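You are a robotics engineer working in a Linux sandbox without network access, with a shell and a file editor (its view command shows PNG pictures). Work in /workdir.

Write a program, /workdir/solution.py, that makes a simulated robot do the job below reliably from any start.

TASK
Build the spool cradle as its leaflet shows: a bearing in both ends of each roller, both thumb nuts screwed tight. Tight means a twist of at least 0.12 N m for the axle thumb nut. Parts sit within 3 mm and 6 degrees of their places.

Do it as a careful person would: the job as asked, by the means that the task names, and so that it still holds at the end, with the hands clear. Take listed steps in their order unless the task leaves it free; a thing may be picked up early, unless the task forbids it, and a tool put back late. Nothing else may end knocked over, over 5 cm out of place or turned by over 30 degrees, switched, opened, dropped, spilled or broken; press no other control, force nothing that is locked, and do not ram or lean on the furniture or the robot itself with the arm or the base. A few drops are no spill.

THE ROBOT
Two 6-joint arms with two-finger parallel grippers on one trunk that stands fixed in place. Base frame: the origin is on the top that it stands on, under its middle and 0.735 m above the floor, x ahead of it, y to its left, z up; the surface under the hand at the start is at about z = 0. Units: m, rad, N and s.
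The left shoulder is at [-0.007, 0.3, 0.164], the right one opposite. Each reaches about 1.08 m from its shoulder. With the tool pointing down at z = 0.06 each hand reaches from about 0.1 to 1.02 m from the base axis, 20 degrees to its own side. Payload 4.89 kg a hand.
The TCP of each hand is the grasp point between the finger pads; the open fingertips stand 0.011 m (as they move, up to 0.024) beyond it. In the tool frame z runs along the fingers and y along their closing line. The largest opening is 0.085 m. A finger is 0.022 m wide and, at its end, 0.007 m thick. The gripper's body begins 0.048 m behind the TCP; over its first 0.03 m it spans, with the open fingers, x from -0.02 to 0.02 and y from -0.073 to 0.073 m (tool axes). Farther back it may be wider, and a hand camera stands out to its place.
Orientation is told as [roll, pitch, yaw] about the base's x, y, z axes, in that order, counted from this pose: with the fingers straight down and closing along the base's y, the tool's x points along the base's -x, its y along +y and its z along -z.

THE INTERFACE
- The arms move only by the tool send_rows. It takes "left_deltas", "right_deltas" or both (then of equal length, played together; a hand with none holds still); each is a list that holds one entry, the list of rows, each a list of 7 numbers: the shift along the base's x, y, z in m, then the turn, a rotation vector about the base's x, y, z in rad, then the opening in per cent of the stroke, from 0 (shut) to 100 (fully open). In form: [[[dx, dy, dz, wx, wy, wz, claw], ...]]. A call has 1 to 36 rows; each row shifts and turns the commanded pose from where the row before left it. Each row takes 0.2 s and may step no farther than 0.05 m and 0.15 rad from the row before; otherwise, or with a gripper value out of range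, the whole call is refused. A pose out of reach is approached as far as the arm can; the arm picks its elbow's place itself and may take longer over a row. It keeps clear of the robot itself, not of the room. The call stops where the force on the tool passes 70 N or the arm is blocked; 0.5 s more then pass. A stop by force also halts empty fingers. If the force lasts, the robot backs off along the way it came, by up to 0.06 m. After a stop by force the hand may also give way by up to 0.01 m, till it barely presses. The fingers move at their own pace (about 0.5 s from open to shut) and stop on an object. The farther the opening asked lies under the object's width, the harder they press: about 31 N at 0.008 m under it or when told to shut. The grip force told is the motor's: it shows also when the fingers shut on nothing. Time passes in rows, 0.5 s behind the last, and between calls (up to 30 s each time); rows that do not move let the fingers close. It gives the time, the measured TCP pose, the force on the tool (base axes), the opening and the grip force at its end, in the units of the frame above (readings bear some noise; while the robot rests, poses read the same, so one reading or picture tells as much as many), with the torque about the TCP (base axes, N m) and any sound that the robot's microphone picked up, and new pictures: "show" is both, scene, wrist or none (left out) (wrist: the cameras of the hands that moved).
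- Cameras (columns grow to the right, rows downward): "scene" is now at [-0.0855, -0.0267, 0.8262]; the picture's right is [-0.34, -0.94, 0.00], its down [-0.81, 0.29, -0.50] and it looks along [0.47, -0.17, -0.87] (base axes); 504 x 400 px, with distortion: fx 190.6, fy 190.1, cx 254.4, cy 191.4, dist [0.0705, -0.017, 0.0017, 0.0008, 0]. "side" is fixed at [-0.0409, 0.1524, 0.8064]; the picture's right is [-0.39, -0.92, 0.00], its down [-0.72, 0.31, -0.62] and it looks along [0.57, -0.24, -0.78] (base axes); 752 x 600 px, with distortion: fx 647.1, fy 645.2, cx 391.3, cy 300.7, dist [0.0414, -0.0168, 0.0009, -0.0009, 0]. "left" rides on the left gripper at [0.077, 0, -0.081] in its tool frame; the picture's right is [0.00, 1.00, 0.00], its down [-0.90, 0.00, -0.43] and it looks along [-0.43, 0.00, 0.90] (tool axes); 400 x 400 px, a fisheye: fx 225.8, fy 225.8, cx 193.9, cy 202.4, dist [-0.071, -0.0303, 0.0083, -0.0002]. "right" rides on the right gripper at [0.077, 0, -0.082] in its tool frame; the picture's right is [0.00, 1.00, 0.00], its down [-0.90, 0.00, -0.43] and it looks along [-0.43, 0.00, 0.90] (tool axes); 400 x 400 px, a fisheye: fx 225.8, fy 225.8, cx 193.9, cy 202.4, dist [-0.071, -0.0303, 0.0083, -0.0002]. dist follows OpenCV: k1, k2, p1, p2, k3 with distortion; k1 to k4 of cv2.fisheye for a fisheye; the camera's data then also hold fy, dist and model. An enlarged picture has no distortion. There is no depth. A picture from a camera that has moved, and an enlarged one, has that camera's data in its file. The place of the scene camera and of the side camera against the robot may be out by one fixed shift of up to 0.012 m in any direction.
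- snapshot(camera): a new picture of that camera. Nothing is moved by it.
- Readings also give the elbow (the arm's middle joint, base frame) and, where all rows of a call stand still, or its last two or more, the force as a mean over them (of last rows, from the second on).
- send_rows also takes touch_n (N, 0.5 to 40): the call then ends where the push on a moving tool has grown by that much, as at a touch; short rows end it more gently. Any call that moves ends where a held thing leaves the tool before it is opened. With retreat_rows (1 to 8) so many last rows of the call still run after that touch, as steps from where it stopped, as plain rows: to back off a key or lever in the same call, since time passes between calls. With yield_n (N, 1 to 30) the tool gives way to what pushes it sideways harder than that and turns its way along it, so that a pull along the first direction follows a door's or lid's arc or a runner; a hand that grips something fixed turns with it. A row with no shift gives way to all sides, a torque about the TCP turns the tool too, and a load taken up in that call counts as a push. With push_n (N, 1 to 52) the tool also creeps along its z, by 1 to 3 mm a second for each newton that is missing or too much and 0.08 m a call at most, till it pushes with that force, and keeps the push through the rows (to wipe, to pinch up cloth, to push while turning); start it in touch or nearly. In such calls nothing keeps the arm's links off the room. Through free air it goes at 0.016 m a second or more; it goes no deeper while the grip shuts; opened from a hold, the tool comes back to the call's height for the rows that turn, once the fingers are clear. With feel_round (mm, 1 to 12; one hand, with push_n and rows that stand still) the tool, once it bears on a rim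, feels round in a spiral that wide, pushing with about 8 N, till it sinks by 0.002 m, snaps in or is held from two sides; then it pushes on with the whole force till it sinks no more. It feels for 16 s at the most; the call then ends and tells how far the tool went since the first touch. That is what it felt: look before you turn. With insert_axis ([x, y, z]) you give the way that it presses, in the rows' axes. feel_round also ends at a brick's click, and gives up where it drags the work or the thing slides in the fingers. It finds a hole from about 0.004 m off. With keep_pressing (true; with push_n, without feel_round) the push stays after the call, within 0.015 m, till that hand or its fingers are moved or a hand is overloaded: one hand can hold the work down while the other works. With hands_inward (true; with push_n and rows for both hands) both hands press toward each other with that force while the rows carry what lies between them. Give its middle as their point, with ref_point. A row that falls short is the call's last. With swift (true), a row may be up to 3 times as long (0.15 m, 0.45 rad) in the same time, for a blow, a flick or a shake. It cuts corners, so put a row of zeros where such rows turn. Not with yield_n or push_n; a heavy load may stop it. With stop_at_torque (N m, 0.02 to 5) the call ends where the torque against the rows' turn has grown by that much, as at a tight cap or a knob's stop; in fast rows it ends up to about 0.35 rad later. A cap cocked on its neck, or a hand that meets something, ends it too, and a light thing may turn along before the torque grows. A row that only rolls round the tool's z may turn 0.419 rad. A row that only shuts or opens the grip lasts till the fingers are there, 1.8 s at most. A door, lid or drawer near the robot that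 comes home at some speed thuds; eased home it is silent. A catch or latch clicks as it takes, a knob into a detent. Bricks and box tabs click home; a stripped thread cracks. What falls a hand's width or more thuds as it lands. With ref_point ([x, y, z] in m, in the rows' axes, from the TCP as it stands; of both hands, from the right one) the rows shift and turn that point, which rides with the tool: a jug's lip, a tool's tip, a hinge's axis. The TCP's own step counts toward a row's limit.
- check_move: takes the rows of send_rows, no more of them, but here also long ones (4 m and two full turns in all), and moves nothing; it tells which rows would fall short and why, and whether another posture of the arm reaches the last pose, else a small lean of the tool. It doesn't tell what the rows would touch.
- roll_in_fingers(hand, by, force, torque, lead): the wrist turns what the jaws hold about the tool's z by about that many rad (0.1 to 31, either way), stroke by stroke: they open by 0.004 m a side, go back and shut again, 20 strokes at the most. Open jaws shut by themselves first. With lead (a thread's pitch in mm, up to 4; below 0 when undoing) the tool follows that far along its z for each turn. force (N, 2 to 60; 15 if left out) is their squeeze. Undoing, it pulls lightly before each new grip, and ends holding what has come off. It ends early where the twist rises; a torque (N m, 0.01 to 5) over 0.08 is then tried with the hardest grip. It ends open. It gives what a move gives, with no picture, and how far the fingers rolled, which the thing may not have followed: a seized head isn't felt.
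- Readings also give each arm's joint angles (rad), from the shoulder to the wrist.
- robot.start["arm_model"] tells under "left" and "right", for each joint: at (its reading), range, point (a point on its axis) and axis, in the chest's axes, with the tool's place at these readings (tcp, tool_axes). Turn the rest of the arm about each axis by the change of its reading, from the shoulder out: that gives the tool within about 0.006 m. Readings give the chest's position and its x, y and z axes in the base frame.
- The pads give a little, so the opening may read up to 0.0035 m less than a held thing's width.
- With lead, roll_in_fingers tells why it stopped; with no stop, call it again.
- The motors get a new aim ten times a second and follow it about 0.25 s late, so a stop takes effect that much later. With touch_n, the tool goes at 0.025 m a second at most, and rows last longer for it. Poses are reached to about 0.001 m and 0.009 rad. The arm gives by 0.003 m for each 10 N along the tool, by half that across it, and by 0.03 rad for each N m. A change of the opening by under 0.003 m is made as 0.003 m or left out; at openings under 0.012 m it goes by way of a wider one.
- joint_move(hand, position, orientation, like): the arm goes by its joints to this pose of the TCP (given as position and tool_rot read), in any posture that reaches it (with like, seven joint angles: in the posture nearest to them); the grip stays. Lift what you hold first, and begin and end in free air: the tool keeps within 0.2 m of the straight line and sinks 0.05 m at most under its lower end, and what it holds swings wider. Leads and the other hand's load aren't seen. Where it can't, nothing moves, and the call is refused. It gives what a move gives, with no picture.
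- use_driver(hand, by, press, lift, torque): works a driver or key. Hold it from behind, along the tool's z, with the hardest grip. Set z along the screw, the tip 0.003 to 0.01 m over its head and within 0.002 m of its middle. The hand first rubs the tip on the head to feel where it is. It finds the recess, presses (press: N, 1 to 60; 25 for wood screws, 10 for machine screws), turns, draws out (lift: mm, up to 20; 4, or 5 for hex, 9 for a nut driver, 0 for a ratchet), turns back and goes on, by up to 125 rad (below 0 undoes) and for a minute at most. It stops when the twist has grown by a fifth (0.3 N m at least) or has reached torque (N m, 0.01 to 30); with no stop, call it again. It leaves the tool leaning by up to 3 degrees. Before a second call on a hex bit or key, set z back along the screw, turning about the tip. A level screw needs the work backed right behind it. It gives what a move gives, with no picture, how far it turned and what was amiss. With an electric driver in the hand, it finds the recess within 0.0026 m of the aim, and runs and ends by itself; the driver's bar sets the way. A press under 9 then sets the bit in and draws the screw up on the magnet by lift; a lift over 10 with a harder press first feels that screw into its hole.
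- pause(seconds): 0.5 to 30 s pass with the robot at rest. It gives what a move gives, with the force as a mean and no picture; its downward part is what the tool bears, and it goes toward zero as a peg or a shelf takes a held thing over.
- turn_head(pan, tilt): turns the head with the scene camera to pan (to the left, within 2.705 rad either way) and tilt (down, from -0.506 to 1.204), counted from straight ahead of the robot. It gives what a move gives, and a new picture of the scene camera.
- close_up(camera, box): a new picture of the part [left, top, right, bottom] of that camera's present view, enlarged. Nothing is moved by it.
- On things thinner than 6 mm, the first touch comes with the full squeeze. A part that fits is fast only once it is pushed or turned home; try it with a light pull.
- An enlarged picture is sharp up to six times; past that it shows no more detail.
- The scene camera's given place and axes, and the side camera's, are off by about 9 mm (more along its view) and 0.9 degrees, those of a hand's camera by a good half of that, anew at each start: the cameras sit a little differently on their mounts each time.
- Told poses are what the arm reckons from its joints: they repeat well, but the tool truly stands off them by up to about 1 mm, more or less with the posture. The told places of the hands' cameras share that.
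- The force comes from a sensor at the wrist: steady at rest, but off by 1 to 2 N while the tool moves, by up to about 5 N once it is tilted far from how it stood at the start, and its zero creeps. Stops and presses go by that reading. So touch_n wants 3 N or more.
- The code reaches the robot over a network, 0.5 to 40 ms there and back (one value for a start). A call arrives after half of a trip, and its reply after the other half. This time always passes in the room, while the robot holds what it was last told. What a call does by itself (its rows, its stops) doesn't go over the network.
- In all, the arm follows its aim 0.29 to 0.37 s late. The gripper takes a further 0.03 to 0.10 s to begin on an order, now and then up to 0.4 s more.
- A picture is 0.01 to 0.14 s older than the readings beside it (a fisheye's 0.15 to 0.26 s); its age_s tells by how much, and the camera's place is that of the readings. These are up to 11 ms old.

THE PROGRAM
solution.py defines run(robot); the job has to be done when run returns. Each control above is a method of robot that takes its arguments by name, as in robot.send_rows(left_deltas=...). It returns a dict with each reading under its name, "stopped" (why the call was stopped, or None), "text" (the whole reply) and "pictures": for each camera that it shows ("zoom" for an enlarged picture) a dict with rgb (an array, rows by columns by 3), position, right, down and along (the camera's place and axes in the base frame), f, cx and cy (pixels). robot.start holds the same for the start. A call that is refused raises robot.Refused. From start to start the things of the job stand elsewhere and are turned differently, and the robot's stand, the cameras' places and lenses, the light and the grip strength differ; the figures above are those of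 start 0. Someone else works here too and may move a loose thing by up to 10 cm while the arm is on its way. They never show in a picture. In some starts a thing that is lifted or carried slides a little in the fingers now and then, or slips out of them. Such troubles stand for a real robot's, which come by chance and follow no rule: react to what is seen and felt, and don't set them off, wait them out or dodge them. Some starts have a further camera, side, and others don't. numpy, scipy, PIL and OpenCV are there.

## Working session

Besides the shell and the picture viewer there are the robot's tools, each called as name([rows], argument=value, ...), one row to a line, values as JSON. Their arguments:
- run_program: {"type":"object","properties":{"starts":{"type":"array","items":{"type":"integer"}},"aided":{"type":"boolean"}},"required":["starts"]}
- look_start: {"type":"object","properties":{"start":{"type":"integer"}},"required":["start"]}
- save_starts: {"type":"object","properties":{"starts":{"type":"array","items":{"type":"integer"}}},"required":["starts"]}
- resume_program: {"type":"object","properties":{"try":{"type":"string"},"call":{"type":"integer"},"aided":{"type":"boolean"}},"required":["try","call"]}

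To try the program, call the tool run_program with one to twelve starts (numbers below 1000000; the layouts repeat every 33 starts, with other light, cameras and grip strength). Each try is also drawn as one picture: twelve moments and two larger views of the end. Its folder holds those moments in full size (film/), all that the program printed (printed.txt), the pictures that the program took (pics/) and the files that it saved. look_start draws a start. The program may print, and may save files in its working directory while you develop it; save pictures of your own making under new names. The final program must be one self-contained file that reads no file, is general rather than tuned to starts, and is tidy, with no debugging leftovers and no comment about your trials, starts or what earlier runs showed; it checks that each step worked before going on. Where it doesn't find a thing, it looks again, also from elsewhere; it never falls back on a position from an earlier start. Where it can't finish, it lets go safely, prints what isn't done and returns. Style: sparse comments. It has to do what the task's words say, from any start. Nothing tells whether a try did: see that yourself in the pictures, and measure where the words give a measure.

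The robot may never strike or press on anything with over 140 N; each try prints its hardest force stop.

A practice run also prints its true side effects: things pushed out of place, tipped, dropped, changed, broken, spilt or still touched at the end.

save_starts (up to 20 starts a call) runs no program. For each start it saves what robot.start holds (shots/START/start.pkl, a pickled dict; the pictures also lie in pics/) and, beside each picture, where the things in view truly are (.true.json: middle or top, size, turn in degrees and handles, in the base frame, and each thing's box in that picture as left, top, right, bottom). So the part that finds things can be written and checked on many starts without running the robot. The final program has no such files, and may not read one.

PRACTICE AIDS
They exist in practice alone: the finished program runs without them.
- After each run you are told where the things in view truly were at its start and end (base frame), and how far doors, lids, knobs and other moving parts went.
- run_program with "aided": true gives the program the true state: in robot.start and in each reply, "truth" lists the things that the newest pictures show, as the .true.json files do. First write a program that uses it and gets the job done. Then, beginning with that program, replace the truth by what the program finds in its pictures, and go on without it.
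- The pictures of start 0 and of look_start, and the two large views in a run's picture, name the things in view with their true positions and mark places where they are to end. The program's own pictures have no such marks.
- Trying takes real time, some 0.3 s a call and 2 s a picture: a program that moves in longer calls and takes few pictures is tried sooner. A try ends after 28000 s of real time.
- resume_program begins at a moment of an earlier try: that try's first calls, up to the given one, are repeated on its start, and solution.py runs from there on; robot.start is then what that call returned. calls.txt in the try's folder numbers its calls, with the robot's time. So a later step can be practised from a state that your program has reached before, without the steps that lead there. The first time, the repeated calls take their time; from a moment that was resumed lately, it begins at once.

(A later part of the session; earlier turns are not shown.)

```bash
cd /workdir; cat dev/p2_see.py
```

```text
# ---------------------------------------------------------------- measuring in pictures

GREY, ORANGE, GREEN, BRASS = np.array([[0.4, 0.4, 0.2], [1, -1, 0], [0, 1, -1], [1, 0, -1]], np.float32)

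# Where an edge shows, by how far its normal faces the eye.
ALL, NEAR, FAR, BEYOND = (-2, 2), (0.4, 2), (-2, -0.35), (-2, -0.001)

# The tint falls along the normals, or goes either way at a glossy edge.
Edge = namedtuple("Edge", "points normals tint glossy side")
Fit = namedtuple("Fit", "pos rot support")


def unpainted(rgb):
    """Whether a colour is neither the rack's green nor the plates' orange."""
    red, green, blue = np.moveaxis(rgb, -1, 0)
    return (green < 1.3 * np.maximum(red, blue) + 4) & (red < 1.9 * green + 8)


def ring(radius, z, tint, at=ZERO, glossy=False, side=ALL, hole=False):
    normals = heading(np.linspace(0, 2 * np.pi, 48, endpoint=False))
    return Edge(at + z * UP + radius * normals, -normals if hole else normals, tint, glossy, side)


def plate(length, width, corner, z, tint):
    points, normals = [], []
    for k in range(4):
        half = np.array([length, width] if k % 2 == 0 else [width, length]) / 2 - corner
        side = np.linspace(-half[1], half[1], int(half[1] / 0.0015))
        angles = np.r_[0 * side, np.radians([15, 35, 55, 75])]
        centres = np.c_[half[0] + 0 * angles, np.r_[side, [half[1]] * 4], z + 0 * angles]
        points.append(spin(k * np.pi / 2).apply(centres + corner * heading(angles)))
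        normals.append(heading(angles + k * np.pi / 2))
    return Edge(np.vstack(points), np.vstack(normals), tint, False, BEYOND)


class View:
    """A picture of the hand's camera, placed by the TCP, the camera's told axes and the arm's bearing."""

    def __init__(self, picture, tcp, told, bearing, mount):
        self.picture, self.rgb = picture, picture["rgb"].astype(np.float32)
        self.tcp, self.told, self.bearing = tcp, told, bearing
        self.free = np.zeros(self.rgb.shape[:2], np.uint8)
        self.free[4:-4, 4:-4] = 1
        self.correct(mount)

    def correct(self, mount):
        """The mount holds the camera's place from the TCP, its turn off the told axes, and the arm's tilt."""
        turned = Rot.from_rotvec(spin(self.bearing).apply(flat(mount[6:]))) * self.told
        self.eye = self.tcp + turned.apply(mount[:3])
        self.axes = (turned * Rot.from_rotvec(mount[3:6])).as_matrix()

    def project(self, points):
        lens, ray = self.picture, (points - self.eye) @ self.axes
        if "dist" in lens:
            off = np.hypot(ray[..., 0], ray[..., 1]) + 1e-12
            angle = np.arctan2(off, ray[..., 2])
            scale = angle * np.polyval([*lens["dist"][3::-1], 1], angle ** 2) / off
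        else:
            scale = 1 / ray[..., 2]
        return ray[..., :2] * scale[..., None] * [lens["f"], lens.get("fy", lens["f"])] + [lens["cx"], lens["cy"]]

    def cover(self, corners):
        """Sets aside what a convex body hides."""
        cv2.fillConvexPoly(self.free, cv2.convexHull(self.project(corners).clip(-1e4, 1e4).astype(np.int32)), 0)

    def within(self, pixels):
        columns, rows = np.moveaxis(np.clip(pixels, 0, np.array(self.free.shape[::-1]) - 1).astype(int), -1, 0)
        return self.free[rows, columns] > 0

    def sample(self, pixels):
        return cv2.remap(self.rgb, pixels.astype(np.float32), None, cv2.INTER_LINEAR, borderMode=cv2.BORDER_REPLICATE)

    def colours(self, points):
        return self.sample(self.project(points))

    def shown(self, edge, pos, rot, solids=()):
        """Which of an edge's points this view shows."""
        points = pos + rot.apply(edge.points)
        sight = self.eye - points
        own = rot.inv().apply(sight)
        facing = (own * edge.normals).sum(1) / np.linalg.norm(own[:, :2], axis=1)
        shown = self.within(self.project(points)) & (facing > edge.side[0]) & (facing < edge.side[1])
        for centre, radius, top in solids:
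            nearest = ((centre - points)[:, :2] * sight[:, :2]).sum(1) / (sight[:, :2] ** 2).sum(1)
            share = np.clip(nearest, 0, (top - points[:, 2]) / sight[:, 2])
            gap = np.linalg.norm((points + share[:, None] * sight - centre)[:, :2], axis=1)
            shown &= (gap > radius + 0.0005) | (points[:, 2] > top - 0.002)
        return shown

    def trace(self, edge, pos, rot, reach, solids=()):
        """Finds an edge near where it is expected: model points, pixels, directions, and the count looked for."""
        shown = self.shown(edge, pos, rot, solids)
        if shown.sum() < 5:
            return np.zeros((0, 3)), np.zeros((0, 2)), np.zeros((0, 2)), 0
        own, normals = edge.points[shown], edge.normals[shown]
        points = pos + rot.apply(own)
        pixels = self.project(points)
        along = self.project(points + 1e-4 * rot.apply(np.cross(UP, normals))) - pixels
        along /= np.linalg.norm(along, axis=1)[:, None]
        across = along[:, ::-1] * [1, -1]
        scale = ((self.project(points + 1e-4 * rot.apply(normals)) - pixels) * across).sum(1) / 1e-4
        across *= np.sign(scale)[:, None]
        span = int(max(4, 2 * reach * np.median(abs(scale)))) + 7
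        steps = np.arange(-span, span + 1) / 2
        profile = sum(self.sample((pixels + k * along)[:, None] + across[:, None] * steps[:, None])
                      for k in (-1, 0, 1)) @ edge.tint / 3
        slope = -gaussian_filter1d(profile, 2, axis=1, order=1)
        slope = abs(slope) if edge.glossy else slope
        best = slope[:, 7:-7].argmax(1) + 7
        before, peak, after = (slope[np.arange(len(best)), best + k] for k in (-1, 0, 1))
        offset = steps[best] + 0.25 * (before - after) / np.minimum(before - 2 * peak + after, -1e-6)
        found = (peak >= np.maximum(before, after)) & (peak > max(0.5, 0.3 * np.median(peak)))
        return own[found], (pixels + across * offset[:, None])[found], across[found], len(own)


def misses(view, traced, pos, rot):
    own, pixels, across, _ = traced
    return ((view.project(pos + own @ rot.as_matrix().T) - pixels) * across).sum(1)


def search(views, shape, pos, rot, shifts, span, solids=(), turns=(0,)):
    """Of these shifts and turns about the vertical, the pose at which a shape's edges show best."""
    score, count = np.zeros((len(turns), len(shifts))), 1
    for view, edge in product(views, shape):
        shown = view.shown(edge, pos, rot, solids)
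        count += shown.sum()
        for row, turn in zip(score, turns if shown.any() else ()):
            turned = spin(turn) * rot
            points = pos + turned.apply(edge.points[shown]) + shifts[:, None]
            out = span * turned.apply(edge.normals[shown])
            inner, outer = view.colours(points - out), view.colours(points + out)
            step = (inner - outer) @ edge.tint / ((inner + outer) @ GREY + 20)
            # The mouths of sockets have the outline of a round part, but not its colour.
            own = unpainted(inner) | (edge.tint is ORANGE)
            row += (own * np.tanh(6 * (abs(step) if edge.glossy else step))).sum(1)
    turn, shift = np.unravel_index(score.argmax(), score.shape)
    return Fit(pos + shifts[shift], spin(turns[turn]) * rot, score.max() / count)


def grid(reach, step):
    ticks = np.arange(-reach, reach + step / 2, step)
    return np.array([[x, y, 0.0] for x in ticks for y in ticks])


def fit(views, shape, pos, rot, free, reaches=(0.001, 0.0005, 0.0004), solids=()):
    """Refines a pose; free holds, as rows, the shifts and turns (own axes) that it may make."""
    def posed(amounts):
        change = amounts @ free
        return pos + rot.apply(change[:3]), rot * Rot.from_rotvec(change[3:])

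    def errors(amounts):
        pose = posed(amounts)
        return np.concatenate([misses(view, traced, *pose) for view, traced in seen])

    for reach in reaches:
        seen = [(view, view.trace(edge, pos, rot, reach, solids)) for view in views for edge in shape]
        if sum(len(traced[0]) for _, traced in seen) < 12:
            return Fit(pos, rot, 0.0)
        best = least_squares(errors, np.zeros(len(free)), loss="cauchy", f_scale=max(0.5, 500 * reach), x_scale="jac")
        pos, rot = posed(best.x)
    close = max(1.0, 0.0002 * views[0].picture["f"] / np.linalg.norm(pos - views[0].eye))
    return Fit(pos, rot, (abs(best.fun) < close).sum() / sum(traced[3] for _, traced in seen))


SLIDING, LYING, LOOSE = (np.eye(6)[rows] for rows in ([0, 1], [0, 1, 5], [0, 1, 2, 3, 4]))


class Camera:
    """The camera on a hand."""

    def __init__(self, hand):
        self.hand, self.lens = hand, hand.robot.start["pictures"][hand.side]
        told = self.axes_of(self.lens)
        self.seat = hand.rot.inv() * told
        self.mount = np.r_[told.inv().apply(self.lens["position"] - hand.pos), np.zeros(5)]

    @staticmethod
    def axes_of(picture):
        return Rot.from_matrix(np.c_[picture["right"], picture["down"], picture["along"]])

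    def view(self, picture, told=None):
        told = self.axes_of(picture) if told is None else told
        return View(picture, self.hand.pos, told, -self.hand.joints[0], self.mount)

    def wide(self):
        return self.view(self.hand.robot.snapshot(camera=self.hand.side)["pictures"][self.hand.side])

    def look(self, points, margin):
        """An enlarged picture that holds these points."""
        rim = margin * heading(np.arange(8) * np.pi / 4)
        pixels = self.view(self.lens, self.hand.rot * self.seat).project(np.reshape(points, (-1, 1, 3)) + rim)
        size = np.array(self.lens["rgb"].shape[1::-1])
        low, high = np.clip(pixels.min((0, 1)), 0, size - 40), np.clip(pixels.max((0, 1)), 40, size)
        reply = self.hand.robot.close_up(camera=self.hand.side, box=[*map(float, low), *map(float, high)])
        return self.view(reply["pictures"]["zoom"])

    def calibrate(self, views, shape, pos, rot):
        """Finds the mount from several views of a shape on the table whose first edge is its outline."""
        def posed(values):
            for view in views:
                view.correct(self.mount + values[:8])
            return pos + flat(values[8:10]), rot * spin(values[10])

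        def errors(values):
            pose = posed(values)
            return np.concatenate([misses(view, traced, *pose) for view, traced in seen] + [values * 20])

        seen, values = [], np.zeros(11)
        for view in views:
            near = search([view], shape[:1], pos, rot, grid(0.03, 0.002), 0.002).pos
            alone = fit([view], shape[:1], near, rot, np.eye(6)[[0, 1, 2, 5]], (0.005, 0.002, 0.001))
            seen.append((view, view.trace(shape[0], alone.pos, alone.rot, 0.001)))
        for softness, reach in ((3.0, 0.001), (1.0, 0.0008), (0.5, 0.0005), (0.4, 0.0005)):
            values = least_squares(errors, values, loss="cauchy", f_scale=softness, x_scale="jac").x
            pose = posed(values)
            seen = [(view, view.trace(edge, *pose, reach)) for view in views for edge in shape]
        support = min((abs(misses(view, traced, *pose)) < 1.5).sum() / max(traced[3], 1)
                      for view, traced in seen[::len(shape)])
        if support > 0.5:
            self.mount = self.mount + values[:8]
        return Fit(*pose, support)
```

```bash
cd /workdir; cat dev/p3_kit.py
```

```text
# ---------------------------------------------------------------- the kit

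# A part's origin is the middle of its underside; hold is how far above that the fingertips take it.
Kind = namedtuple("Kind", "name width height hold shape")
Part = namedtuple("Part", "kind pos rot")

AXLES, AXLE_TOP = [mm(44, 10, 0), mm(-44, 10, 0)], 0.110
SOCKETS, SOCKET_TOP = [mm(15, -15, 0), mm(-15, -15, 0)], 0.026
OUTLINE = plate(0.1323, 0.0563, 0.0086, 0.008, ORANGE)
CAPPED = OUTLINE._replace(points=OUTLINE.points + mm(0, 0, 91))

FRAME = Kind("frame", 0.056, 0.008, 0.0, [OUTLINE] + [ring(0.003, AXLE_TOP, GREY, at, glossy=True) for at in AXLES])
RACK = Kind("rack", 0.088, 0.005, 0.0, [plate(0.0883, 0.1423, 0.0067, 0.005, GREEN)])
BAR = Kind("brace bar", 0.012, 0.091, 0.057, [
    ring(0.00454, 0.091, GREY, glossy=True), ring(0.006, 0.0895, GREY, glossy=True, side=NEAR)])
BEARING = Kind("bearing", 0.022, 0.007, -0.001, [ring(0.00605, 0.00675, GREY), ring(0.00915, 0.00675, GREY, hole=True)])
ROLLER = Kind("roller", 0.038, 0.072, 0.058, [
    ring(0.019, 0.0715, GREY, glossy=True, side=FAR), ring(0.0185, 0.072, GREY, side=NEAR),
    ring(0.01113, 0.071, GREY, hole=True), ring(0.019, 0.0005, -GREY, side=NEAR)])
SPACER = Kind("spacer", 0.014, 0.008, 0.0015, [
    ring(0.007, 0.0075, GREY, glossy=True, side=FAR), ring(0.007, 0.0003, GREY, glossy=True, side=NEAR),
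    ring(0.0042, 0.007, GREY, glossy=True, hole=True)])
CHEEK = Kind("cheek", 0.056, 0.008, 0.0015, [OUTLINE] + [
    ring(radius, 0.0068, ORANGE, at, side=BEYOND, hole=True)
    for radius, spots in ((0.0042, AXLES), (0.0062, SOCKETS)) for at in spots])
NUT = Kind("thumb nut", 0.029, 0.014, 0.004, [ring(0.00603, 0.014, BRASS)])

RACKED = [(BAR, mm(x, 50, 5)) for x in (21, -21)] + [(BEARING, mm(x, y, 11)) for y in (-7, -49) for x in (21, -21)]
STEPS = [(kind, at + z * UP) for kind, spots, z in (
    (BAR, SOCKETS, 0.008), (BEARING, AXLES, 0.011), (ROLLER, AXLES, 0.011), (BEARING, AXLES, 0.076),
    (SPACER, AXLES, 0.083), (CHEEK, [ZERO], 0.091), (NUT, AXLES, 0.099)) for at in spots]
LEAFLET_WIDTH, LEAFLET_SLOPE = 0.42, 0.7


def box(xs, ys, zs):
    return np.array([[x, y, z] for x in xs for y in ys for z in zs])


def bulk(kind):
    """Points around a part, in its own axes."""
    if kind in (FRAME, CHEEK, RACK):
        rim = kind.shape[0].points[::4] * [1, 1, 0]
    else:
        rim = kind.width / 2 * heading(np.arange(16) * np.pi / 8)
    tips = [at + AXLE_TOP * UP for at in AXLES] if kind is FRAME else []
    return np.vstack([rim, rim + kind.height * UP, *tips])


def waist(kind):
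    return 0.032 if kind is ROLLER else kind.width


def silhouette(kind, lying):
    """A round part's outline from above, about the point under its middle; lying, it runs along x."""
    tint, glossy = {NUT.name: (-BRASS, False), ROLLER.name: (-GREY, False)}.get(kind.name, (GREY, True))
    if not lying:
        return ring(0.49 * kind.width, kind.height, tint, glossy=glossy)
    return plate(kind.height, waist(kind), 0.001, kind.width / 2, tint)._replace(glossy=glossy, side=ALL)


def recognise(view, part, reach):
    """A part as a close view shows it, if it stands within reach of where it is thought to."""
    kind, pos, rot = part
    if kind is CHEEK:
        pos = search([view], kind.shape, pos, rot, grid(reach, 0.0012), 0.0012).pos
        found = fit([view], kind.shape, pos, rot, LYING, (0.004, 0.002, 0.0007, 0.0005))
        if found.support < 0.6:
            found = fit([view], kind.shape, *found[:2], np.eye(6), (0.006, 0.004, 0.002, 0.001, 0.0005))
    else:
        pos = search([view], kind.shape, pos, rot, grid(reach, 0.0005), 0.0004).pos
        found = fit([view], kind.shape, pos, rot, SLIDING, (0.0006, 0.0004, 0.0003))
    return Part(kind, found.pos, found.rot) if found.support > 0.6 else None


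def same_way(plate, known):
    """A plate that looks much alike both ways round, turned the way that it was known to be."""
    if plate and known and (plate.rot * known.rot.inv()).magnitude() > np.pi / 2:
        return plate._replace(rot=plate.rot * spin(np.pi))
    return plate or known


def solids_of(part):
    """Upright cylinders (centre, radius, top) that fill a part."""
    kind = part.kind
    if kind is RACK:
        spots = [(mm(x, y, 0), 0.024, 0.005) for x in (-22, 22) for y in (-49, -16, 16, 49)]
        spots += [(flat(at), 0.01, 0.02 if kind is BAR else 0.011) for kind, at in RACKED]
    elif kind is FRAME or kind is CHEEK:
        spots = [(mm(x, y, 0), 0.015, 0.008) for x in np.linspace(-52, 52, 7) for y in (-14, 14)]
        if kind is FRAME:
            spots += [(at, 0.004, AXLE_TOP) for at in AXLES] + [(at, 0.0093, SOCKET_TOP) for at in SOCKETS]
    else:
        spots = [(ZERO, kind.width / 2, kind.height)]
    return [(part.pos + part.rot.apply(at), radius, part.pos[2] + top) for at, radius, top in spots]


# ---------------------------------------------------------------- finding the parts

def lattice(xs, ys):
    """Points on the table, in rows along x, from their places in millimetres."""
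    return np.dstack(np.broadcast_arrays(*np.meshgrid(xs, ys), 0)) / 1000


class Plan:
    """The table as seen from above, at a pixel a millimetre; what stands tall is voted out among the views."""

    def __init__(self, views, height=0.007):
        self.points = lattice(np.arange(90, 800), np.arange(-400, 190)) + height * UP
        self.pictures = [view.colours(self.points) for view in views]
        hidden = [~view.within(view.project(self.points)) | (rgb.max(-1) < 6)
                  for view, rgb in zip(views, self.pictures)]
        ranges = [np.linalg.norm(self.points - view.eye, axis=-1) + mask for view, mask in zip(views, hidden)]
        self.nearest = np.stack(ranges, -1).argsort(-1)[..., :4, None]
        layers = self.layers(self.pictures)
        self.table = np.median(layers[::8, ::8], (0, 1, 2))
        self.rgb = np.median(layers, -2) / self.table
        self.grey = np.log(self.rgb @ GREY + 0.05)
        self.hull = np.log((layers[..., -2, :] / self.table) @ GREY + 0.05)
        self.open = np.ones(self.grey.shape, bool)

    def layers(self, pictures):
        """Of one picture for each view, the values of the four nearest views at each point, sorted."""
        return np.sort(np.take_along_axis(np.stack(pictures, -2), self.nearest, -2), -2)

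    @staticmethod
    def share(rgb, channel):
        """By how much one channel stands out from the other two."""
        return (rgb[..., channel] - np.delete(rgb, channel, -1).max(-1)) / (rgb.sum(-1) + 0.3)

    def painted(self, channel):
        """Where a channel stands out; glare pales the paint, so this goes by the strongest colour nearby."""
        share = self.share(self.rgb, channel).astype(np.float32)
        return share > np.maximum(0.05, 0.45 * cv2.dilate(cv2.blur(share, (25, 25)), np.ones((55, 55))))

    @staticmethod
    def around(image, inner, outer):
        radius = np.hypot(*np.mgrid[-30:31, -30:31])
        kernel = (radius >= inner) & (radius <= outer)
        return cv2.filter2D(image.astype(np.float32), -1, kernel / kernel.sum())

    def claim(self, centre, radius):
        self.open = self.open & (np.linalg.norm((self.points - centre)[..., :2], axis=-1) > radius)

    def line(self, near, slant, length):
        """The clearest straight edge of this length that runs about along x: its middle and its turn."""
        best, found = 0.45, None
        colour = cv2.GaussianBlur(np.log(self.rgb + 0.05).astype(np.float32), (0, 0), 1.5)
        own = lattice(np.arange(-420, 420, 4), np.arange(-110, 110))
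        for angle in np.radians(np.arange(-slant, slant + 0.1, 0.5)):
            points = near + own @ spin(angle).as_matrix().T
            pixels = ((points - self.points[0, 0])[..., :2] * 1000).astype(np.float32)
            turned = cv2.remap(colour, pixels, None, cv2.INTER_LINEAR, borderMode=cv2.BORDER_REPLICATE)
            step = np.tanh(abs(turned[4:] - turned[:-4]).max(-1) / 0.1)
            score = cv2.blur(step, (int(length / 0.004), 1), borderType=cv2.BORDER_CONSTANT)
            row, column = np.unravel_index(score.argmax(), score.shape)
            if score[row, column] > best:
                best, found = score[row, column], (points[row + 2, column], spin(angle))
        return found

    def bounds(self):
        """The table's edge and the leaflet's foot."""
        return self.line(mm(450, 120, 0), 8, 0.6), self.line(mm(450, -310, 0), 35, LEAFLET_WIDTH)

    def confine(self, edge, foot):
        """Sets aside what lies past the table's edges, by the right arm's foot, too far left and on the leaflet."""
        x, y, _ = np.moveaxis(self.points, -1, 0)
        self.open &= (x > 0.135) & (np.hypot(x - 0.06, y + 0.42) > 0.17) & (y < 0.45 - 0.5 * x)
        if edge:
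            self.open &= ((self.points - edge[0]) @ edge[1].as_matrix())[..., 1] < -0.003
        if foot:
            x, y, z = np.moveaxis((self.points - foot[0]) @ foot[1].as_matrix(), -1, 0)
            self.open &= (y > np.minimum(z - 0.004, 0.02)) | (abs(x) > LEAFLET_WIDTH / 2 - y + z)

    def slab(self, inside, outside, length, width):
        """The best place and turn for a rectangle that is filled with one mask and bordered by none of another."""
        inside, outside = (cv2.resize((mask * self.open).astype(np.float32), None, fx=0.5, fy=0.5,
                                      interpolation=cv2.INTER_AREA) for mask in (inside, outside))
        y, x = np.mgrid[-48:49, -48:49] * 0.002
        best, found = 0.6, None
        for angle in np.radians(np.arange(0, 180, 3)):
            out = np.maximum(abs(x * np.cos(angle) + y * np.sin(angle)) - length / 2,
                             abs(y * np.cos(angle) - x * np.sin(angle)) - width / 2)
            body, border = out < 0, (out > 0) & (out < 0.008)
            score = cv2.filter2D(inside, -1, body / body.sum()) - cv2.filter2D(outside, -1, border / border.sum())
            row, column = np.unravel_index(score.argmax(), score.shape)
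            if score[row, column] > best:
                best, found = score[row, column], (flat(self.points[2 * row, 2 * column]), spin(angle))
        if found:
            own = abs((self.points - found[0]) @ found[1].as_matrix())
            self.open &= (own[..., 0] > length / 2 + 0.003) | (own[..., 1] > width / 2 + 0.003)
        return found

    def way_round(self, place, spots, mark):
        """Of a plate's two turns, the one at which its spots are marked more; and how much they are."""
        mark = cv2.dilate(mark.astype(np.float32), np.ones((9, 9)))
        turns, marks = [place[1], place[1] * spin(np.pi)], []
        for turn in turns:
            pixels = np.round((place[0] + turn.apply(spots) - self.points[0, 0])[:, :2] * 1000).astype(int)
            marks.append(mark[tuple(np.clip(pixels[:, ::-1], 0, np.array(mark.shape) - 1).T)].mean())
        return max(marks), turns[int(np.argmax(marks))]

    def plates(self, known=None):
        """The frame and the cheek, which shows holes where the frame has axles, or is farther from a known frame."""
        red = self.painted(0)
        slabs = [self.slab(np.maximum(red, 0.5 * (self.grey < -0.5)), red, 0.132, 0.056) for _ in range(2)]
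        slabs = [slab for slab in slabs if slab]
        glow = np.log(self.rgb[..., 0] + 0.2)
        holes = self.around(glow, 7, 10) - self.around(glow, 0, 3)
        slabs.sort(key=lambda slab: apart(slab[0], known.pos) if known else self.way_round(slab, AXLES, holes)[0])
        marks = [(FRAME, SOCKETS, -self.around(glow, 0, 7)), (CHEEK, AXLES + SOCKETS, holes)]
        found = [Part(kind, slab[0], self.way_round(slab, spots, mark)[1])
                 for slab, (kind, spots, mark) in zip(slabs, marks)]
        return found + [None] * (2 - len(found))

    def rack(self):
        green = self.painted(1)
        slab = self.slab(green, green, 0.088, 0.142)
        spots, pale = [at for kind, at in RACKED if kind is BEARING], -self.around(self.share(self.rgb, 1), 0, 10)
        return slab and Part(RACK, slab[0], self.way_round(slab, spots, pale)[1])

    def novelty(self, earlier):
        """By how much each point differs both from what earlier views showed there and from the bare table."""
        pictures = []
        for rgb, view in zip(self.pictures, earlier):
            bare = cv2.medianBlur(rgb.astype(np.uint8), 121).astype(np.float32)
            then = np.where(view.within(view.project(self.points))[..., None], view.colours(self.points), bare)
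            now, *others = (np.log(cv2.GaussianBlur(each, (0, 0), 1) + 12) for each in (rgb, then, bare))
            odd = np.minimum(*(abs(now - other).max(-1) for other in others))
            pictures.append(cv2.blur(odd * unpainted(rgb), (5, 5))[..., None])
        return self.layers(pictures)[..., 1, 0]

    def patches(self, kind, earlier):
        """Places where something new shows in a round part's size, however it lies; with how much it stands out."""
        tone = cv2.resize(self.novelty(earlier) * self.open, None, fx=0.5, fy=0.5, interpolation=cv2.INTER_AREA)
        window, score = lattice(np.arange(-64, 65, 2), np.arange(-64, 65, 2)), -1
        for angle in np.arange(0, np.pi, 0.4 * kind.width / max(kind.width, 1.5 * kind.height)):
            own = (window @ spin(angle).as_matrix())[..., :2]
            out = abs(own) - [kind.height / 2, kind.width / 2]
            areas = [out.max(-1) < 0]
            areas += [(abs(out[..., k] - 0.005) < 0.003) & (out[..., 1 - k] < 0) & (way * own[..., k] > 0)
                      for k in (0, 1) for way in (1, -1)]
            body, *borders = (cv2.filter2D(tone, -1, area / area.sum()) for area in areas)
            along, across = body - np.maximum(*borders[:2]), body - np.maximum(*borders[2:])
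            score = np.maximum(score, 0.6 * across + 0.4 * np.minimum(along, across))
        found = []
        for _ in range(4):
            best = np.unravel_index(np.where(self.open[::2, ::2], score, -1).argmax(), score.shape)
            found.append((score[best], self.points[::2, ::2][best]))
            self.claim(found[-1][1], max(kind.width, kind.height) / 2 + 0.006)
        return found

    def rounds(self):
        """The round parts that stand on the table, the clearest of each kind first."""
        around, grey, hull, blue = self.around, self.grey, self.hull, np.maximum(self.share(self.rgb, 2), 0)
        scores = [(NUT, 0.1, around(blue, 7, 13) - around(blue, 17, 22)),
                  (ROLLER, 0.4, around(hull, 22, 28) - np.maximum(around(hull, 0, 9), around(hull, 9, 18))),
                  (SPACER, 0.15, around(grey, 4, 6.5) - np.maximum(around(grey, 0, 2.5), around(grey, 9, 12))),
                  (BEARING, 0.15, np.minimum(around(grey, 13, 16), around(grey, 4, 5.5) + 0.1) - around(grey, 6.5, 9))]
        found = []
        for kind, least, score in scores:
            for _ in range(4):
                best = np.unravel_index(np.where(self.open, score, -1).argmax(), score.shape)
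                if score[best] < least:
                    break
                found.append(Part(kind, flat(self.points[best]), LEVEL))
                self.claim(self.points[best], kind.width / 2 + (0.025 if kind is ROLLER else 0.006))
        return found
```

```bash
cd /workdir; sed -n 1,340p dev/p4_job.py
```

```text
# ---------------------------------------------------------------- the job

CLEAR = 0.128
SURVEY = [mm(x, y, 250) for x, y in ((580, -50), (400, -50), (220, -50), (220, -210), (400, -210), (580, -210))]
SIDEWAYS = -np.pi / 2
LEAD, TURN, TIGHT = 0.00125, 4.6, 0.14
SCOOP = 0.8
GAP, REACH = 0.013, 0.078
TRIES = 12
# Solids of a greater radius are broad enough for a part to lie on.
BROAD = 0.0145

# The spot is where the fingertips go.
Stance = namedtuple("Stance", "spot yaw pitch")
# A part out of place: the spot is under its middle, and one that lies has an axis.
Stray = namedtuple("Stray", "kind spot axis")


class Builder:
    def __init__(self, robot):
        self.robot = robot
        self.hand = Hand(robot, "left")
        self.camera = Camera(self.hand)
        self.frame = self.rack = self.edge = self.leaflet = self.earlier = None
        self.loose, self.tried, self.built = [], [], []
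        self.held = self.grip = self.begun = None

    # ------------------------------------------------ knowing where things are

    @property
    def capped(self):
        return any(kind is CHEEK for kind, _ in self.built)

    def on_frame(self, at):
        return self.frame.pos + self.frame.rot.apply(at)

    def cradle(self, frame=None):
        frame = frame or self.frame
        mounted = [Part(kind, frame.pos + frame.rot.apply(at), frame.rot) for kind, at in self.built]
        return [solid for part in [frame] + mounted for solid in solids_of(part)]

    def obstacles(self, but=None):
        parts = [part for part in self.loose + [self.rack] if part and (but is None or apart(part.pos, but) > 0.012)]
        return self.cradle() + [solid for part in parts for solid in solids_of(part)]

    def clearance(self, points, solids):
        """How far points of the hand stay from the things on and around the table."""
        gaps = [points[:, 0].min() - 0.09, 0.82 - points[points[:, 2] < 0.2, 0].max(initial=0)]
        for centre, radius, top in solids:
            beside = np.hypot(*(points - centre).T[:2]) - radius
            gaps.append(np.maximum(np.minimum(beside, 3 * beside), points[:, 2] - top).min())
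        if self.leaflet:
            x, y, z = self.leaflet[1].inv().apply(points - flat(self.leaflet[0])).T
            gaps.append(np.maximum(0.8 * (y + LEAFLET_SLOPE * z), abs(x) - LEAFLET_WIDTH / 2).min() - 0.005)
        return min(gaps)

    def roomiest(self, stances, opening, solids):
        """Of the stances within reach, the one in which the hand has the most room; and that room."""
        points, best, chosen = skin(opening), -np.inf, (None, -np.inf)
        for spot, yaw, pitch in stances:
            rot, pivot = Rot.from_rotvec(leaning(yaw, pitch)) * spin(yaw), tips(opening, pitch)
            tcp = spot - rot.apply(pivot)
            if not self.hand.manages(tcp, rot, CLEAR - spot[2]):
                continue
            nearby = [solid for solid in solids if apart(solid[0], spot) < 0.1 + solid[2] * 1.5]
            room = self.clearance(tcp + rot.apply(points), nearby)
            # The hand had best lean with the camera up and away from the leaflet.
            liking = np.sign(pitch) * (0.004 + 0.003 * np.sin(yaw)) if pitch else -0.001 * abs(yaw - SIDEWAYS)
            merit = min(room, 0.015) + liking
            if merit > best:
                best, chosen = merit, (Stance(spot, yaw, pitch), room)
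        return chosen

    def stance_on_frame(self, stances, opening, solids):
        stance = self.roomiest(stances, opening, solids)[0]
        if stance is None:
            raise Mishap("the frame is out of reach")
        return stance

    def scan(self, tries):
        """Views of the whole table, taken from elsewhere once tries have failed."""
        views, shift = [], 0.04 * (tries > 1) * heading(2.0 * tries)
        for pos in SURVEY:
            self.hand.travel(pos + shift, SIDEWAYS, 0)
            views.append(self.unveiled(self.camera.wide()))
        return views

    def survey(self, views):
        """Finds the cradle and whatever may be a part; each of those gets a close look before it is taken."""
        for view in views:
            view.correct(self.camera.mount)
        plan, cheek = Plan(views), None
        edge, foot = plan.bounds()
        self.edge, self.leaflet = edge or self.edge, foot or self.leaflet
        plan.confine(self.edge, self.leaflet)
        if self.capped:
            sparse = CAPPED._replace(points=CAPPED.points[::5], normals=CAPPED.normals[::5], side=ALL)
            found = search(views, [sparse], *self.frame[1:], grid(0.12, 0.005), 0.004, (), np.arange(-0.8, 0.81, 0.1))
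            frame = Part(FRAME, found.pos, found.rot)
            for centre, radius, _ in solids_of(frame):
                plan.claim(centre, radius + 0.002)
        else:
            frame, cheek = plan.plates(self.frame if self.built else None)
        if frame is None:
            raise Mishap("the frame is not to be seen")
        self.frame = same_way(frame, self.frame) if self.built else frame
        self.rack = same_way(plan.rack(), self.rack) if self.built else plan.rack()
        stood = [part for part in self.loose if part.kind is BAR and part.pos[2] < 0.002]
        racked = [Part(kind, self.rack.pos + self.rack.rot.apply(at), LEVEL) for kind, at in RACKED if self.rack]
        self.loose = stood + racked + plan.rounds() + [cheek] * bool(cheek)
        return views

    def calibrate(self, tries):
        """Finds the parts, and calibrates the camera on the frame."""
        surveyed, views = self.survey(self.scan(tries)), []
        for yaw, z, out in ((-3, 0.15, 0.04), (-1, 0.15, 0.04), (1, 0.15, 0.04), (1, 0.26, 0.03), (-1, 0.26, 0.03),
                            (-3, 0.26, 0.03), (-3, 0.2, 0.09), (-3, 0.2, -0.02)):
            self.hand.travel(self.frame.pos + z * UP + out * heading(yaw), yaw)
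            views.append(self.camera.look(self.on_frame(bulk(FRAME)), 0.022))
        pos, rot, support = self.camera.calibrate(views, FRAME.shape, *self.frame[1:])
        self.survey(surveyed)
        if support < 0.5 or apart(pos, self.frame.pos) > 0.01 or (rot * self.frame.rot.inv()).magnitude() > 0.2:
            raise Mishap("the camera could not be calibrated on the frame")
        self.frame, self.earlier = Part(FRAME, pos, rot), surveyed

    def look(self, points, margin):
        return self.unveiled(self.camera.look(points, margin))

    def unveiled(self, view):
        """A view without what the fingers and their load hide."""
        hand = self.hand
        half, tip = hand.opening / 2, tip_length(hand.opening)
        for side in (1, -1):
            view.cover(hand.point(box((-0.012, 0.012), (side * half, side * (half + 0.008)), (-tip - 0.001, 0.015))))
            view.cover(hand.point(box((-0.021, 0.021), (side * (half + 0.002), side * 0.075), (0.025, 0.05))))
        view.cover(hand.point(box((-0.021, 0.021), (-0.075, 0.075), (0.048, 0.06))))
        if self.held:
            view.cover(hand.point(self.held.pos + self.held.rot.apply(1.1 * bulk(self.held.kind))))
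        return view

    def see_frame(self, yaw, height):
        """Measures the cradle afresh from above."""
        stand = 0.055 * heading(yaw)
        if self.held and self.held.kind is CHEEK:
            stand += 0.07 * max(heading(yaw + np.pi / 2), heading(yaw - np.pi / 2), key=lambda way: way[1])
        self.hand.travel(self.frame.pos + stand + height * UP, yaw)
        pos, rot, support = self.fit_frame([self.look(self.on_frame(bulk(FRAME)), 0.022)])
        if support < 0.65:
            raise Mishap("the frame is not where it was")
        self.frame = Part(FRAME, pos, rot)

    def fit_frame(self, views):
        outline, turns = [CAPPED if self.capped else OUTLINE], np.arange(-0.4, 0.41, 0.04)
        pos, rot, _ = search(views, outline, *self.frame[1:], grid(0.02, 0.002), 0.002, self.cradle(), turns)
        if self.capped:
            # Until a nut clamps it, the cheek rocks on the spacers.
            _, y, z = hinge = mm(0, 10, 95)
            ways = np.vstack([LYING, [0, z, -y, 1, 0, 0]])
            pos, rot, support = fit(views, outline, pos, rot, ways, (0.004, 0.003, 0.0015, 0.0007, 0.0005))
            level = spin(swing_twist(rot)[1])
            return Fit(flat(pos + rot.apply(hinge) - level.apply(hinge)), level, support)
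        solids = self.cradle(Part(FRAME, pos, rot))
        pos, rot, _ = fit(views, outline, pos, rot, LYING, (0.003, 0.002, 0.001), solids)
        pos, rot, _ = fit(views, FRAME.shape, pos, rot, LYING, (0.001, 0.0007, 0.0005), solids)
        return Fit(pos, rot, fit(views, outline, pos, rot, LYING, (0.0005,), solids).support)

    def see(self, part, reach):
        """Measures a part that stands about where it is thought to."""
        return recognise(self.look(part.pos + part.rot.apply(bulk(part.kind)), reach + 0.003), part, reach)

    def see_held(self):
        """Measures how the part sits in the fingers."""
        hand, (kind, at, turn) = self.hand, self.held
        pos, rot = hand.point(at), hand.rot * turn
        views = [self.camera.look(pos + rot.apply(bulk(kind)), 0.01)]
        # Seen from one side, a shift along the fingers looks much like one across them; the first is the likelier.
        slides = np.arange(-max(0.014, 0.3 * kind.height), 0.01, 0.0002)
        pos = search(views, kind.shape, pos, rot, hand.rot.apply(slides[:, None] * UP), 0.0004).pos
        if kind is BAR:
            self.held = Part(kind, hand.rot.inv().apply(pos - hand.pos), turn)
            return
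        ways = turn.inv().apply([[0, 1, 0], [0, 0, 1], [-kind.height, 0, 0]])
        found = fit(views, kind.shape, pos, rot, np.c_[ways, [ZERO, ZERO, ways[0]]], (0.0008, 0.0004, 0.0003))
        ways = np.eye(6) if kind is CHEEK else LOOSE
        loose = fit(views, kind.shape, *found[:2], ways, (0.002, 0.001, 0.0005, 0.0003))
        if kind is CHEEK or loose.support > found.support + 0.15:
            found = loose
        if found.support < 0.4:
            raise Mishap("the %s does not sit right in the fingers" % kind.name)
        at, turn = hand.rot.inv().apply(found.pos - hand.pos), hand.rot.inv() * found.rot
        lean, yaw = swing_twist(turn)
        top = at + turn.apply(kind.height * UP)
        turn = Rot.from_rotvec([0, lean[1] * (abs(lean[1]) > 0.02), 0]) * spin(yaw)
        self.held = Part(kind, top * [1, kind is CHEEK, 1] - turn.apply(kind.height * UP), turn)

    def inspect(self, part):
        """Hovers over a part that may be there; gives it as seen, if it is."""
        stance = self.stance_for(part)[0]
        if stance is None:
            return None
        self.hand.travel(at_height(part.pos, CLEAR + tip_length(part.kind.width)), stance.yaw, part.kind.width + 0.012)
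        return self.see(part, 0.006)

    def tries_at(self, spot):
        return sum(apart(spot, other) < 0.01 for other in self.tried)

    def muster(self, kind, seat):
        """Tells whether all parts of a kind that are yet to be fitted stand where they can be taken."""
        doubtful = [part for part in self.loose if part.kind is kind and self.tries_at(part.pos) < 3]
        seen = list(filter(None, map(self.inspect, doubtful)))
        due = sum(other is kind for other, _ in STEPS[len(self.built):])
        if len(seen) < due and kind is not CHEEK:
            self.begun = self.feel_seat(kind, seat)
        self.loose = seen + [part for part in self.loose if part.kind is not kind]
        return len(seen) >= due or self.begun is not None

    def feel_seat(self, kind, seat):
        """How high a part sits that has dropped onto its own place, if one has."""
        hand, gap = self.hand, 0.011
        least = AXLE_TOP - 0.004 if kind in (BEARING, NUT) else seat[2] + kind.height - 0.003
        self.see_frame(SIDEWAYS, CLEAR + 0.025)
        hand.go(at_height(self.on_frame(seat), CLEAR), opening=gap, pivot=tips(gap), rest=2)
        top = hand.lower(least - 0.002, 4, tips(gap))
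        self.rise()
        return top - kind.height if top > least else None

    def suspects(self, kind, views, known):
        """Places on the table, or on top of the cradle, where a round part may have fallen; the clearest first."""
        summit, places = max([0] + [top for _, radius, top in self.cradle() if radius > BROAD]), []
        for height in [summit + kind.height] * bool(summit > 0.05 > kind.height) + [0.02, 0.007]:
            for view, (centre, radius, top) in product(views, known):
                if top > 0.05 > height:
                    view.cover(flat(centre) + bulk(Kind("", 2 * radius + 0.004, top + 0.002, 0, [])))
            plan = Plan(views, height)
            plan.confine(self.edge, self.leaflet)
            if height > 0.05:
                plan.open &= np.linalg.norm((plan.points - self.frame.pos)[..., :2], axis=-1) < 0.07
            for centre, radius, top in known:
                if top > summit if height > 0.05 else top > 0.009 or radius < BROAD:
                    plan.claim(centre, radius + 0.002)
            places += plan.patches(kind, self.earlier)
        chosen = []
        for contrast, place in sorted(places, key=lambda place: -place[0]):
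            if contrast > 0.02 and all(np.linalg.norm(place - other) > 0.018 for _, other in chosen):
                chosen.append((contrast, place))
        return chosen

    def stray(self, kind, views):
        """Looks closely at each suspect place; gives the best match that is not a part known to be there."""
        known = self.cradle() + [solid for part in self.loose if part.kind is kind for solid in solids_of(part)]
        floors, best, found = [solid for solid in self.obstacles() if solid[1] > BROAD], 0.6, None
        for contrast, place in self.suspects(kind, views, known):
            floor = max([0] + [top for centre, radius, top in floors
                               if apart(centre, place) < radius and top < place[2] + 0.002])
            stray, match = self.see_stray(kind, at_height(place, floor))
            merit = match + min(contrast, 0.2) - 0.05 * self.tries_at(stray.spot)
            taken = any(apart(centre, stray.spot) < radius and top > floor + 0.006 + 0.01 * (radius > BROAD)
                        for centre, radius, top in known)
            if merit > best and not taken:
                best, found = merit, stray
            if best > 1:
                break
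        return found

    def see_stray(self, kind, spot):
        """Looks at a spot from straight above; gives the stray that matches best, and how well."""
        yaw = SIDEWAYS if spot[1] > -0.08 else -SIDEWAYS
        self.hand.travel(at_height(spot, CLEAR + 0.025) + 0.077 * heading(yaw), yaw, 0.06)
        size, reach, step = max(kind.width, kind.height), 0.008 + 0.3 * kind.width, 0.06 * kind.width
        view = self.look([spot, spot + kind.width * UP], size / 2 + reach + 0.005)
        seen = kind.height < kind.width and recognise(view, Part(kind, spot, LEVEL), reach)
        if seen:
            return Stray(kind, seen.pos, None), 1.1
        shifts = grid(reach, step)
        upright, lying = (search([view], [silhouette(kind, lies)], spot, LEVEL, shifts, 1.3 * step, (), turns)
                          for lies, turns in ((False, [0]), (True, np.arange(0, np.pi, 3 * step / size))))
        if kind is not BAR and upright.support > min(lying.support, 0.85):
            return Stray(kind, upright.pos, None), upright.support
        return Stray(kind, lying.pos, swing_twist(lying.rot)[1]), lying.support

    # ------------------------------------------------ handling

    def holding(self):
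        return self.held is not None and self.hand.opening > 0.7 * self.grip

    def grasp(self, part, width):
        hand = self.hand
        hand.move(opening=0, rest=2)
        if not -0.0036 < hand.opening - width < 0.0045:
            hand.move(opening=width + 0.008, rest=2)
            raise Mishap("the fingers missed the %s" % part.kind.name)
        at, turn = hand.rot.inv().apply(part.pos - hand.pos), hand.rot.inv() * part.rot
        at[1] = -turn.apply(part.kind.height / 2 * UP)[1]
        self.held, self.grip = Part(part.kind, at, turn), width

    def let_go(self):
        self.hand.ease()
        self.hand.move(opening=self.grip + 0.008, rest=2)
        self.held = None

    def underside(self):
        """Points around the fingertips and their load, in the hand's axes."""
        load = [self.held.pos + self.held.rot.apply(bulk(self.held.kind))] if self.held else []
        return np.vstack([tips(self.hand.opening, 1), tips(self.hand.opening, -1), *load])

    def rise(self, clear=CLEAR):
        """Lifts the fingers and their load to this height."""
        self.hand.climb(clear - self.hand.aim_rot.apply(self.underside())[:, 2].min(), step=0.02)

    def carry(self, pos, yaw):
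        """Takes the held part towards a place, low over the table for as long as nothing is in the way."""
        hand, droop = self.hand, 0.15 * self.held.kind.height
        hand.climb(hand.aim[2] + 0.025 + droop, step=0.02)
        points = np.vstack([skin(hand.opening), self.underside() - droop * UP])
        solids = [(centre, radius + 0.008, top) for centre, radius, top in self.obstacles()]
        poses = [(hand.aim + share * flat(pos - hand.aim), hand.yaw + share * (yaw - hand.yaw))
                 for share in np.linspace(0, 1, 60)]
        free = list(takewhile(lambda pose: self.clearance(pose[0] + spin(pose[1]).apply(points), solids) > 0.008,
                              poses))
        if len(free) > 5:
            hand.go(*free[-1], rest=1)

    def square(self, rot, point, spare=-0.1):
        """The yaws at which the fingers close along the y axis of something that is turned so."""
        low, high = self.hand.yaws(point)[[0, -1]] + [spare, -spare]
        return [yaw for yaw in swing_twist(rot)[1] + np.pi * np.arange(-2, 3) if low < yaw < high]

    def stance_for(self, part):
        """How to take a part, and whether it can be fitted from that hold."""
        kind, pos, rot = part
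        spot, solids = at_height(pos, max(pos[2] + kind.hold, 0.0015)), self.obstacles(but=pos)
        yaws = fitting = self.hand.yaws(pos)
        shifts = [0]
        if kind is CHEEK:
            yaws, shifts = self.square(rot, pos), [0, 0.025, -0.025, 0.048, -0.048]
            turn, ends = swing_twist(self.frame.rot * rot.inv())[1], self.square(self.frame.rot, self.frame.pos)
            fitting = [yaw for yaw in yaws if any(abs(wrap(yaw + turn - end)) < 1 for end in ends)]
        plain, room = self.roomiest([(spot, yaw, 0) for yaw in fitting], kind.width + 0.012, solids)
        if room < 0.001:
            stances = [(spot + rot.apply([shift, 0, 0]), yaw, pitch)
```

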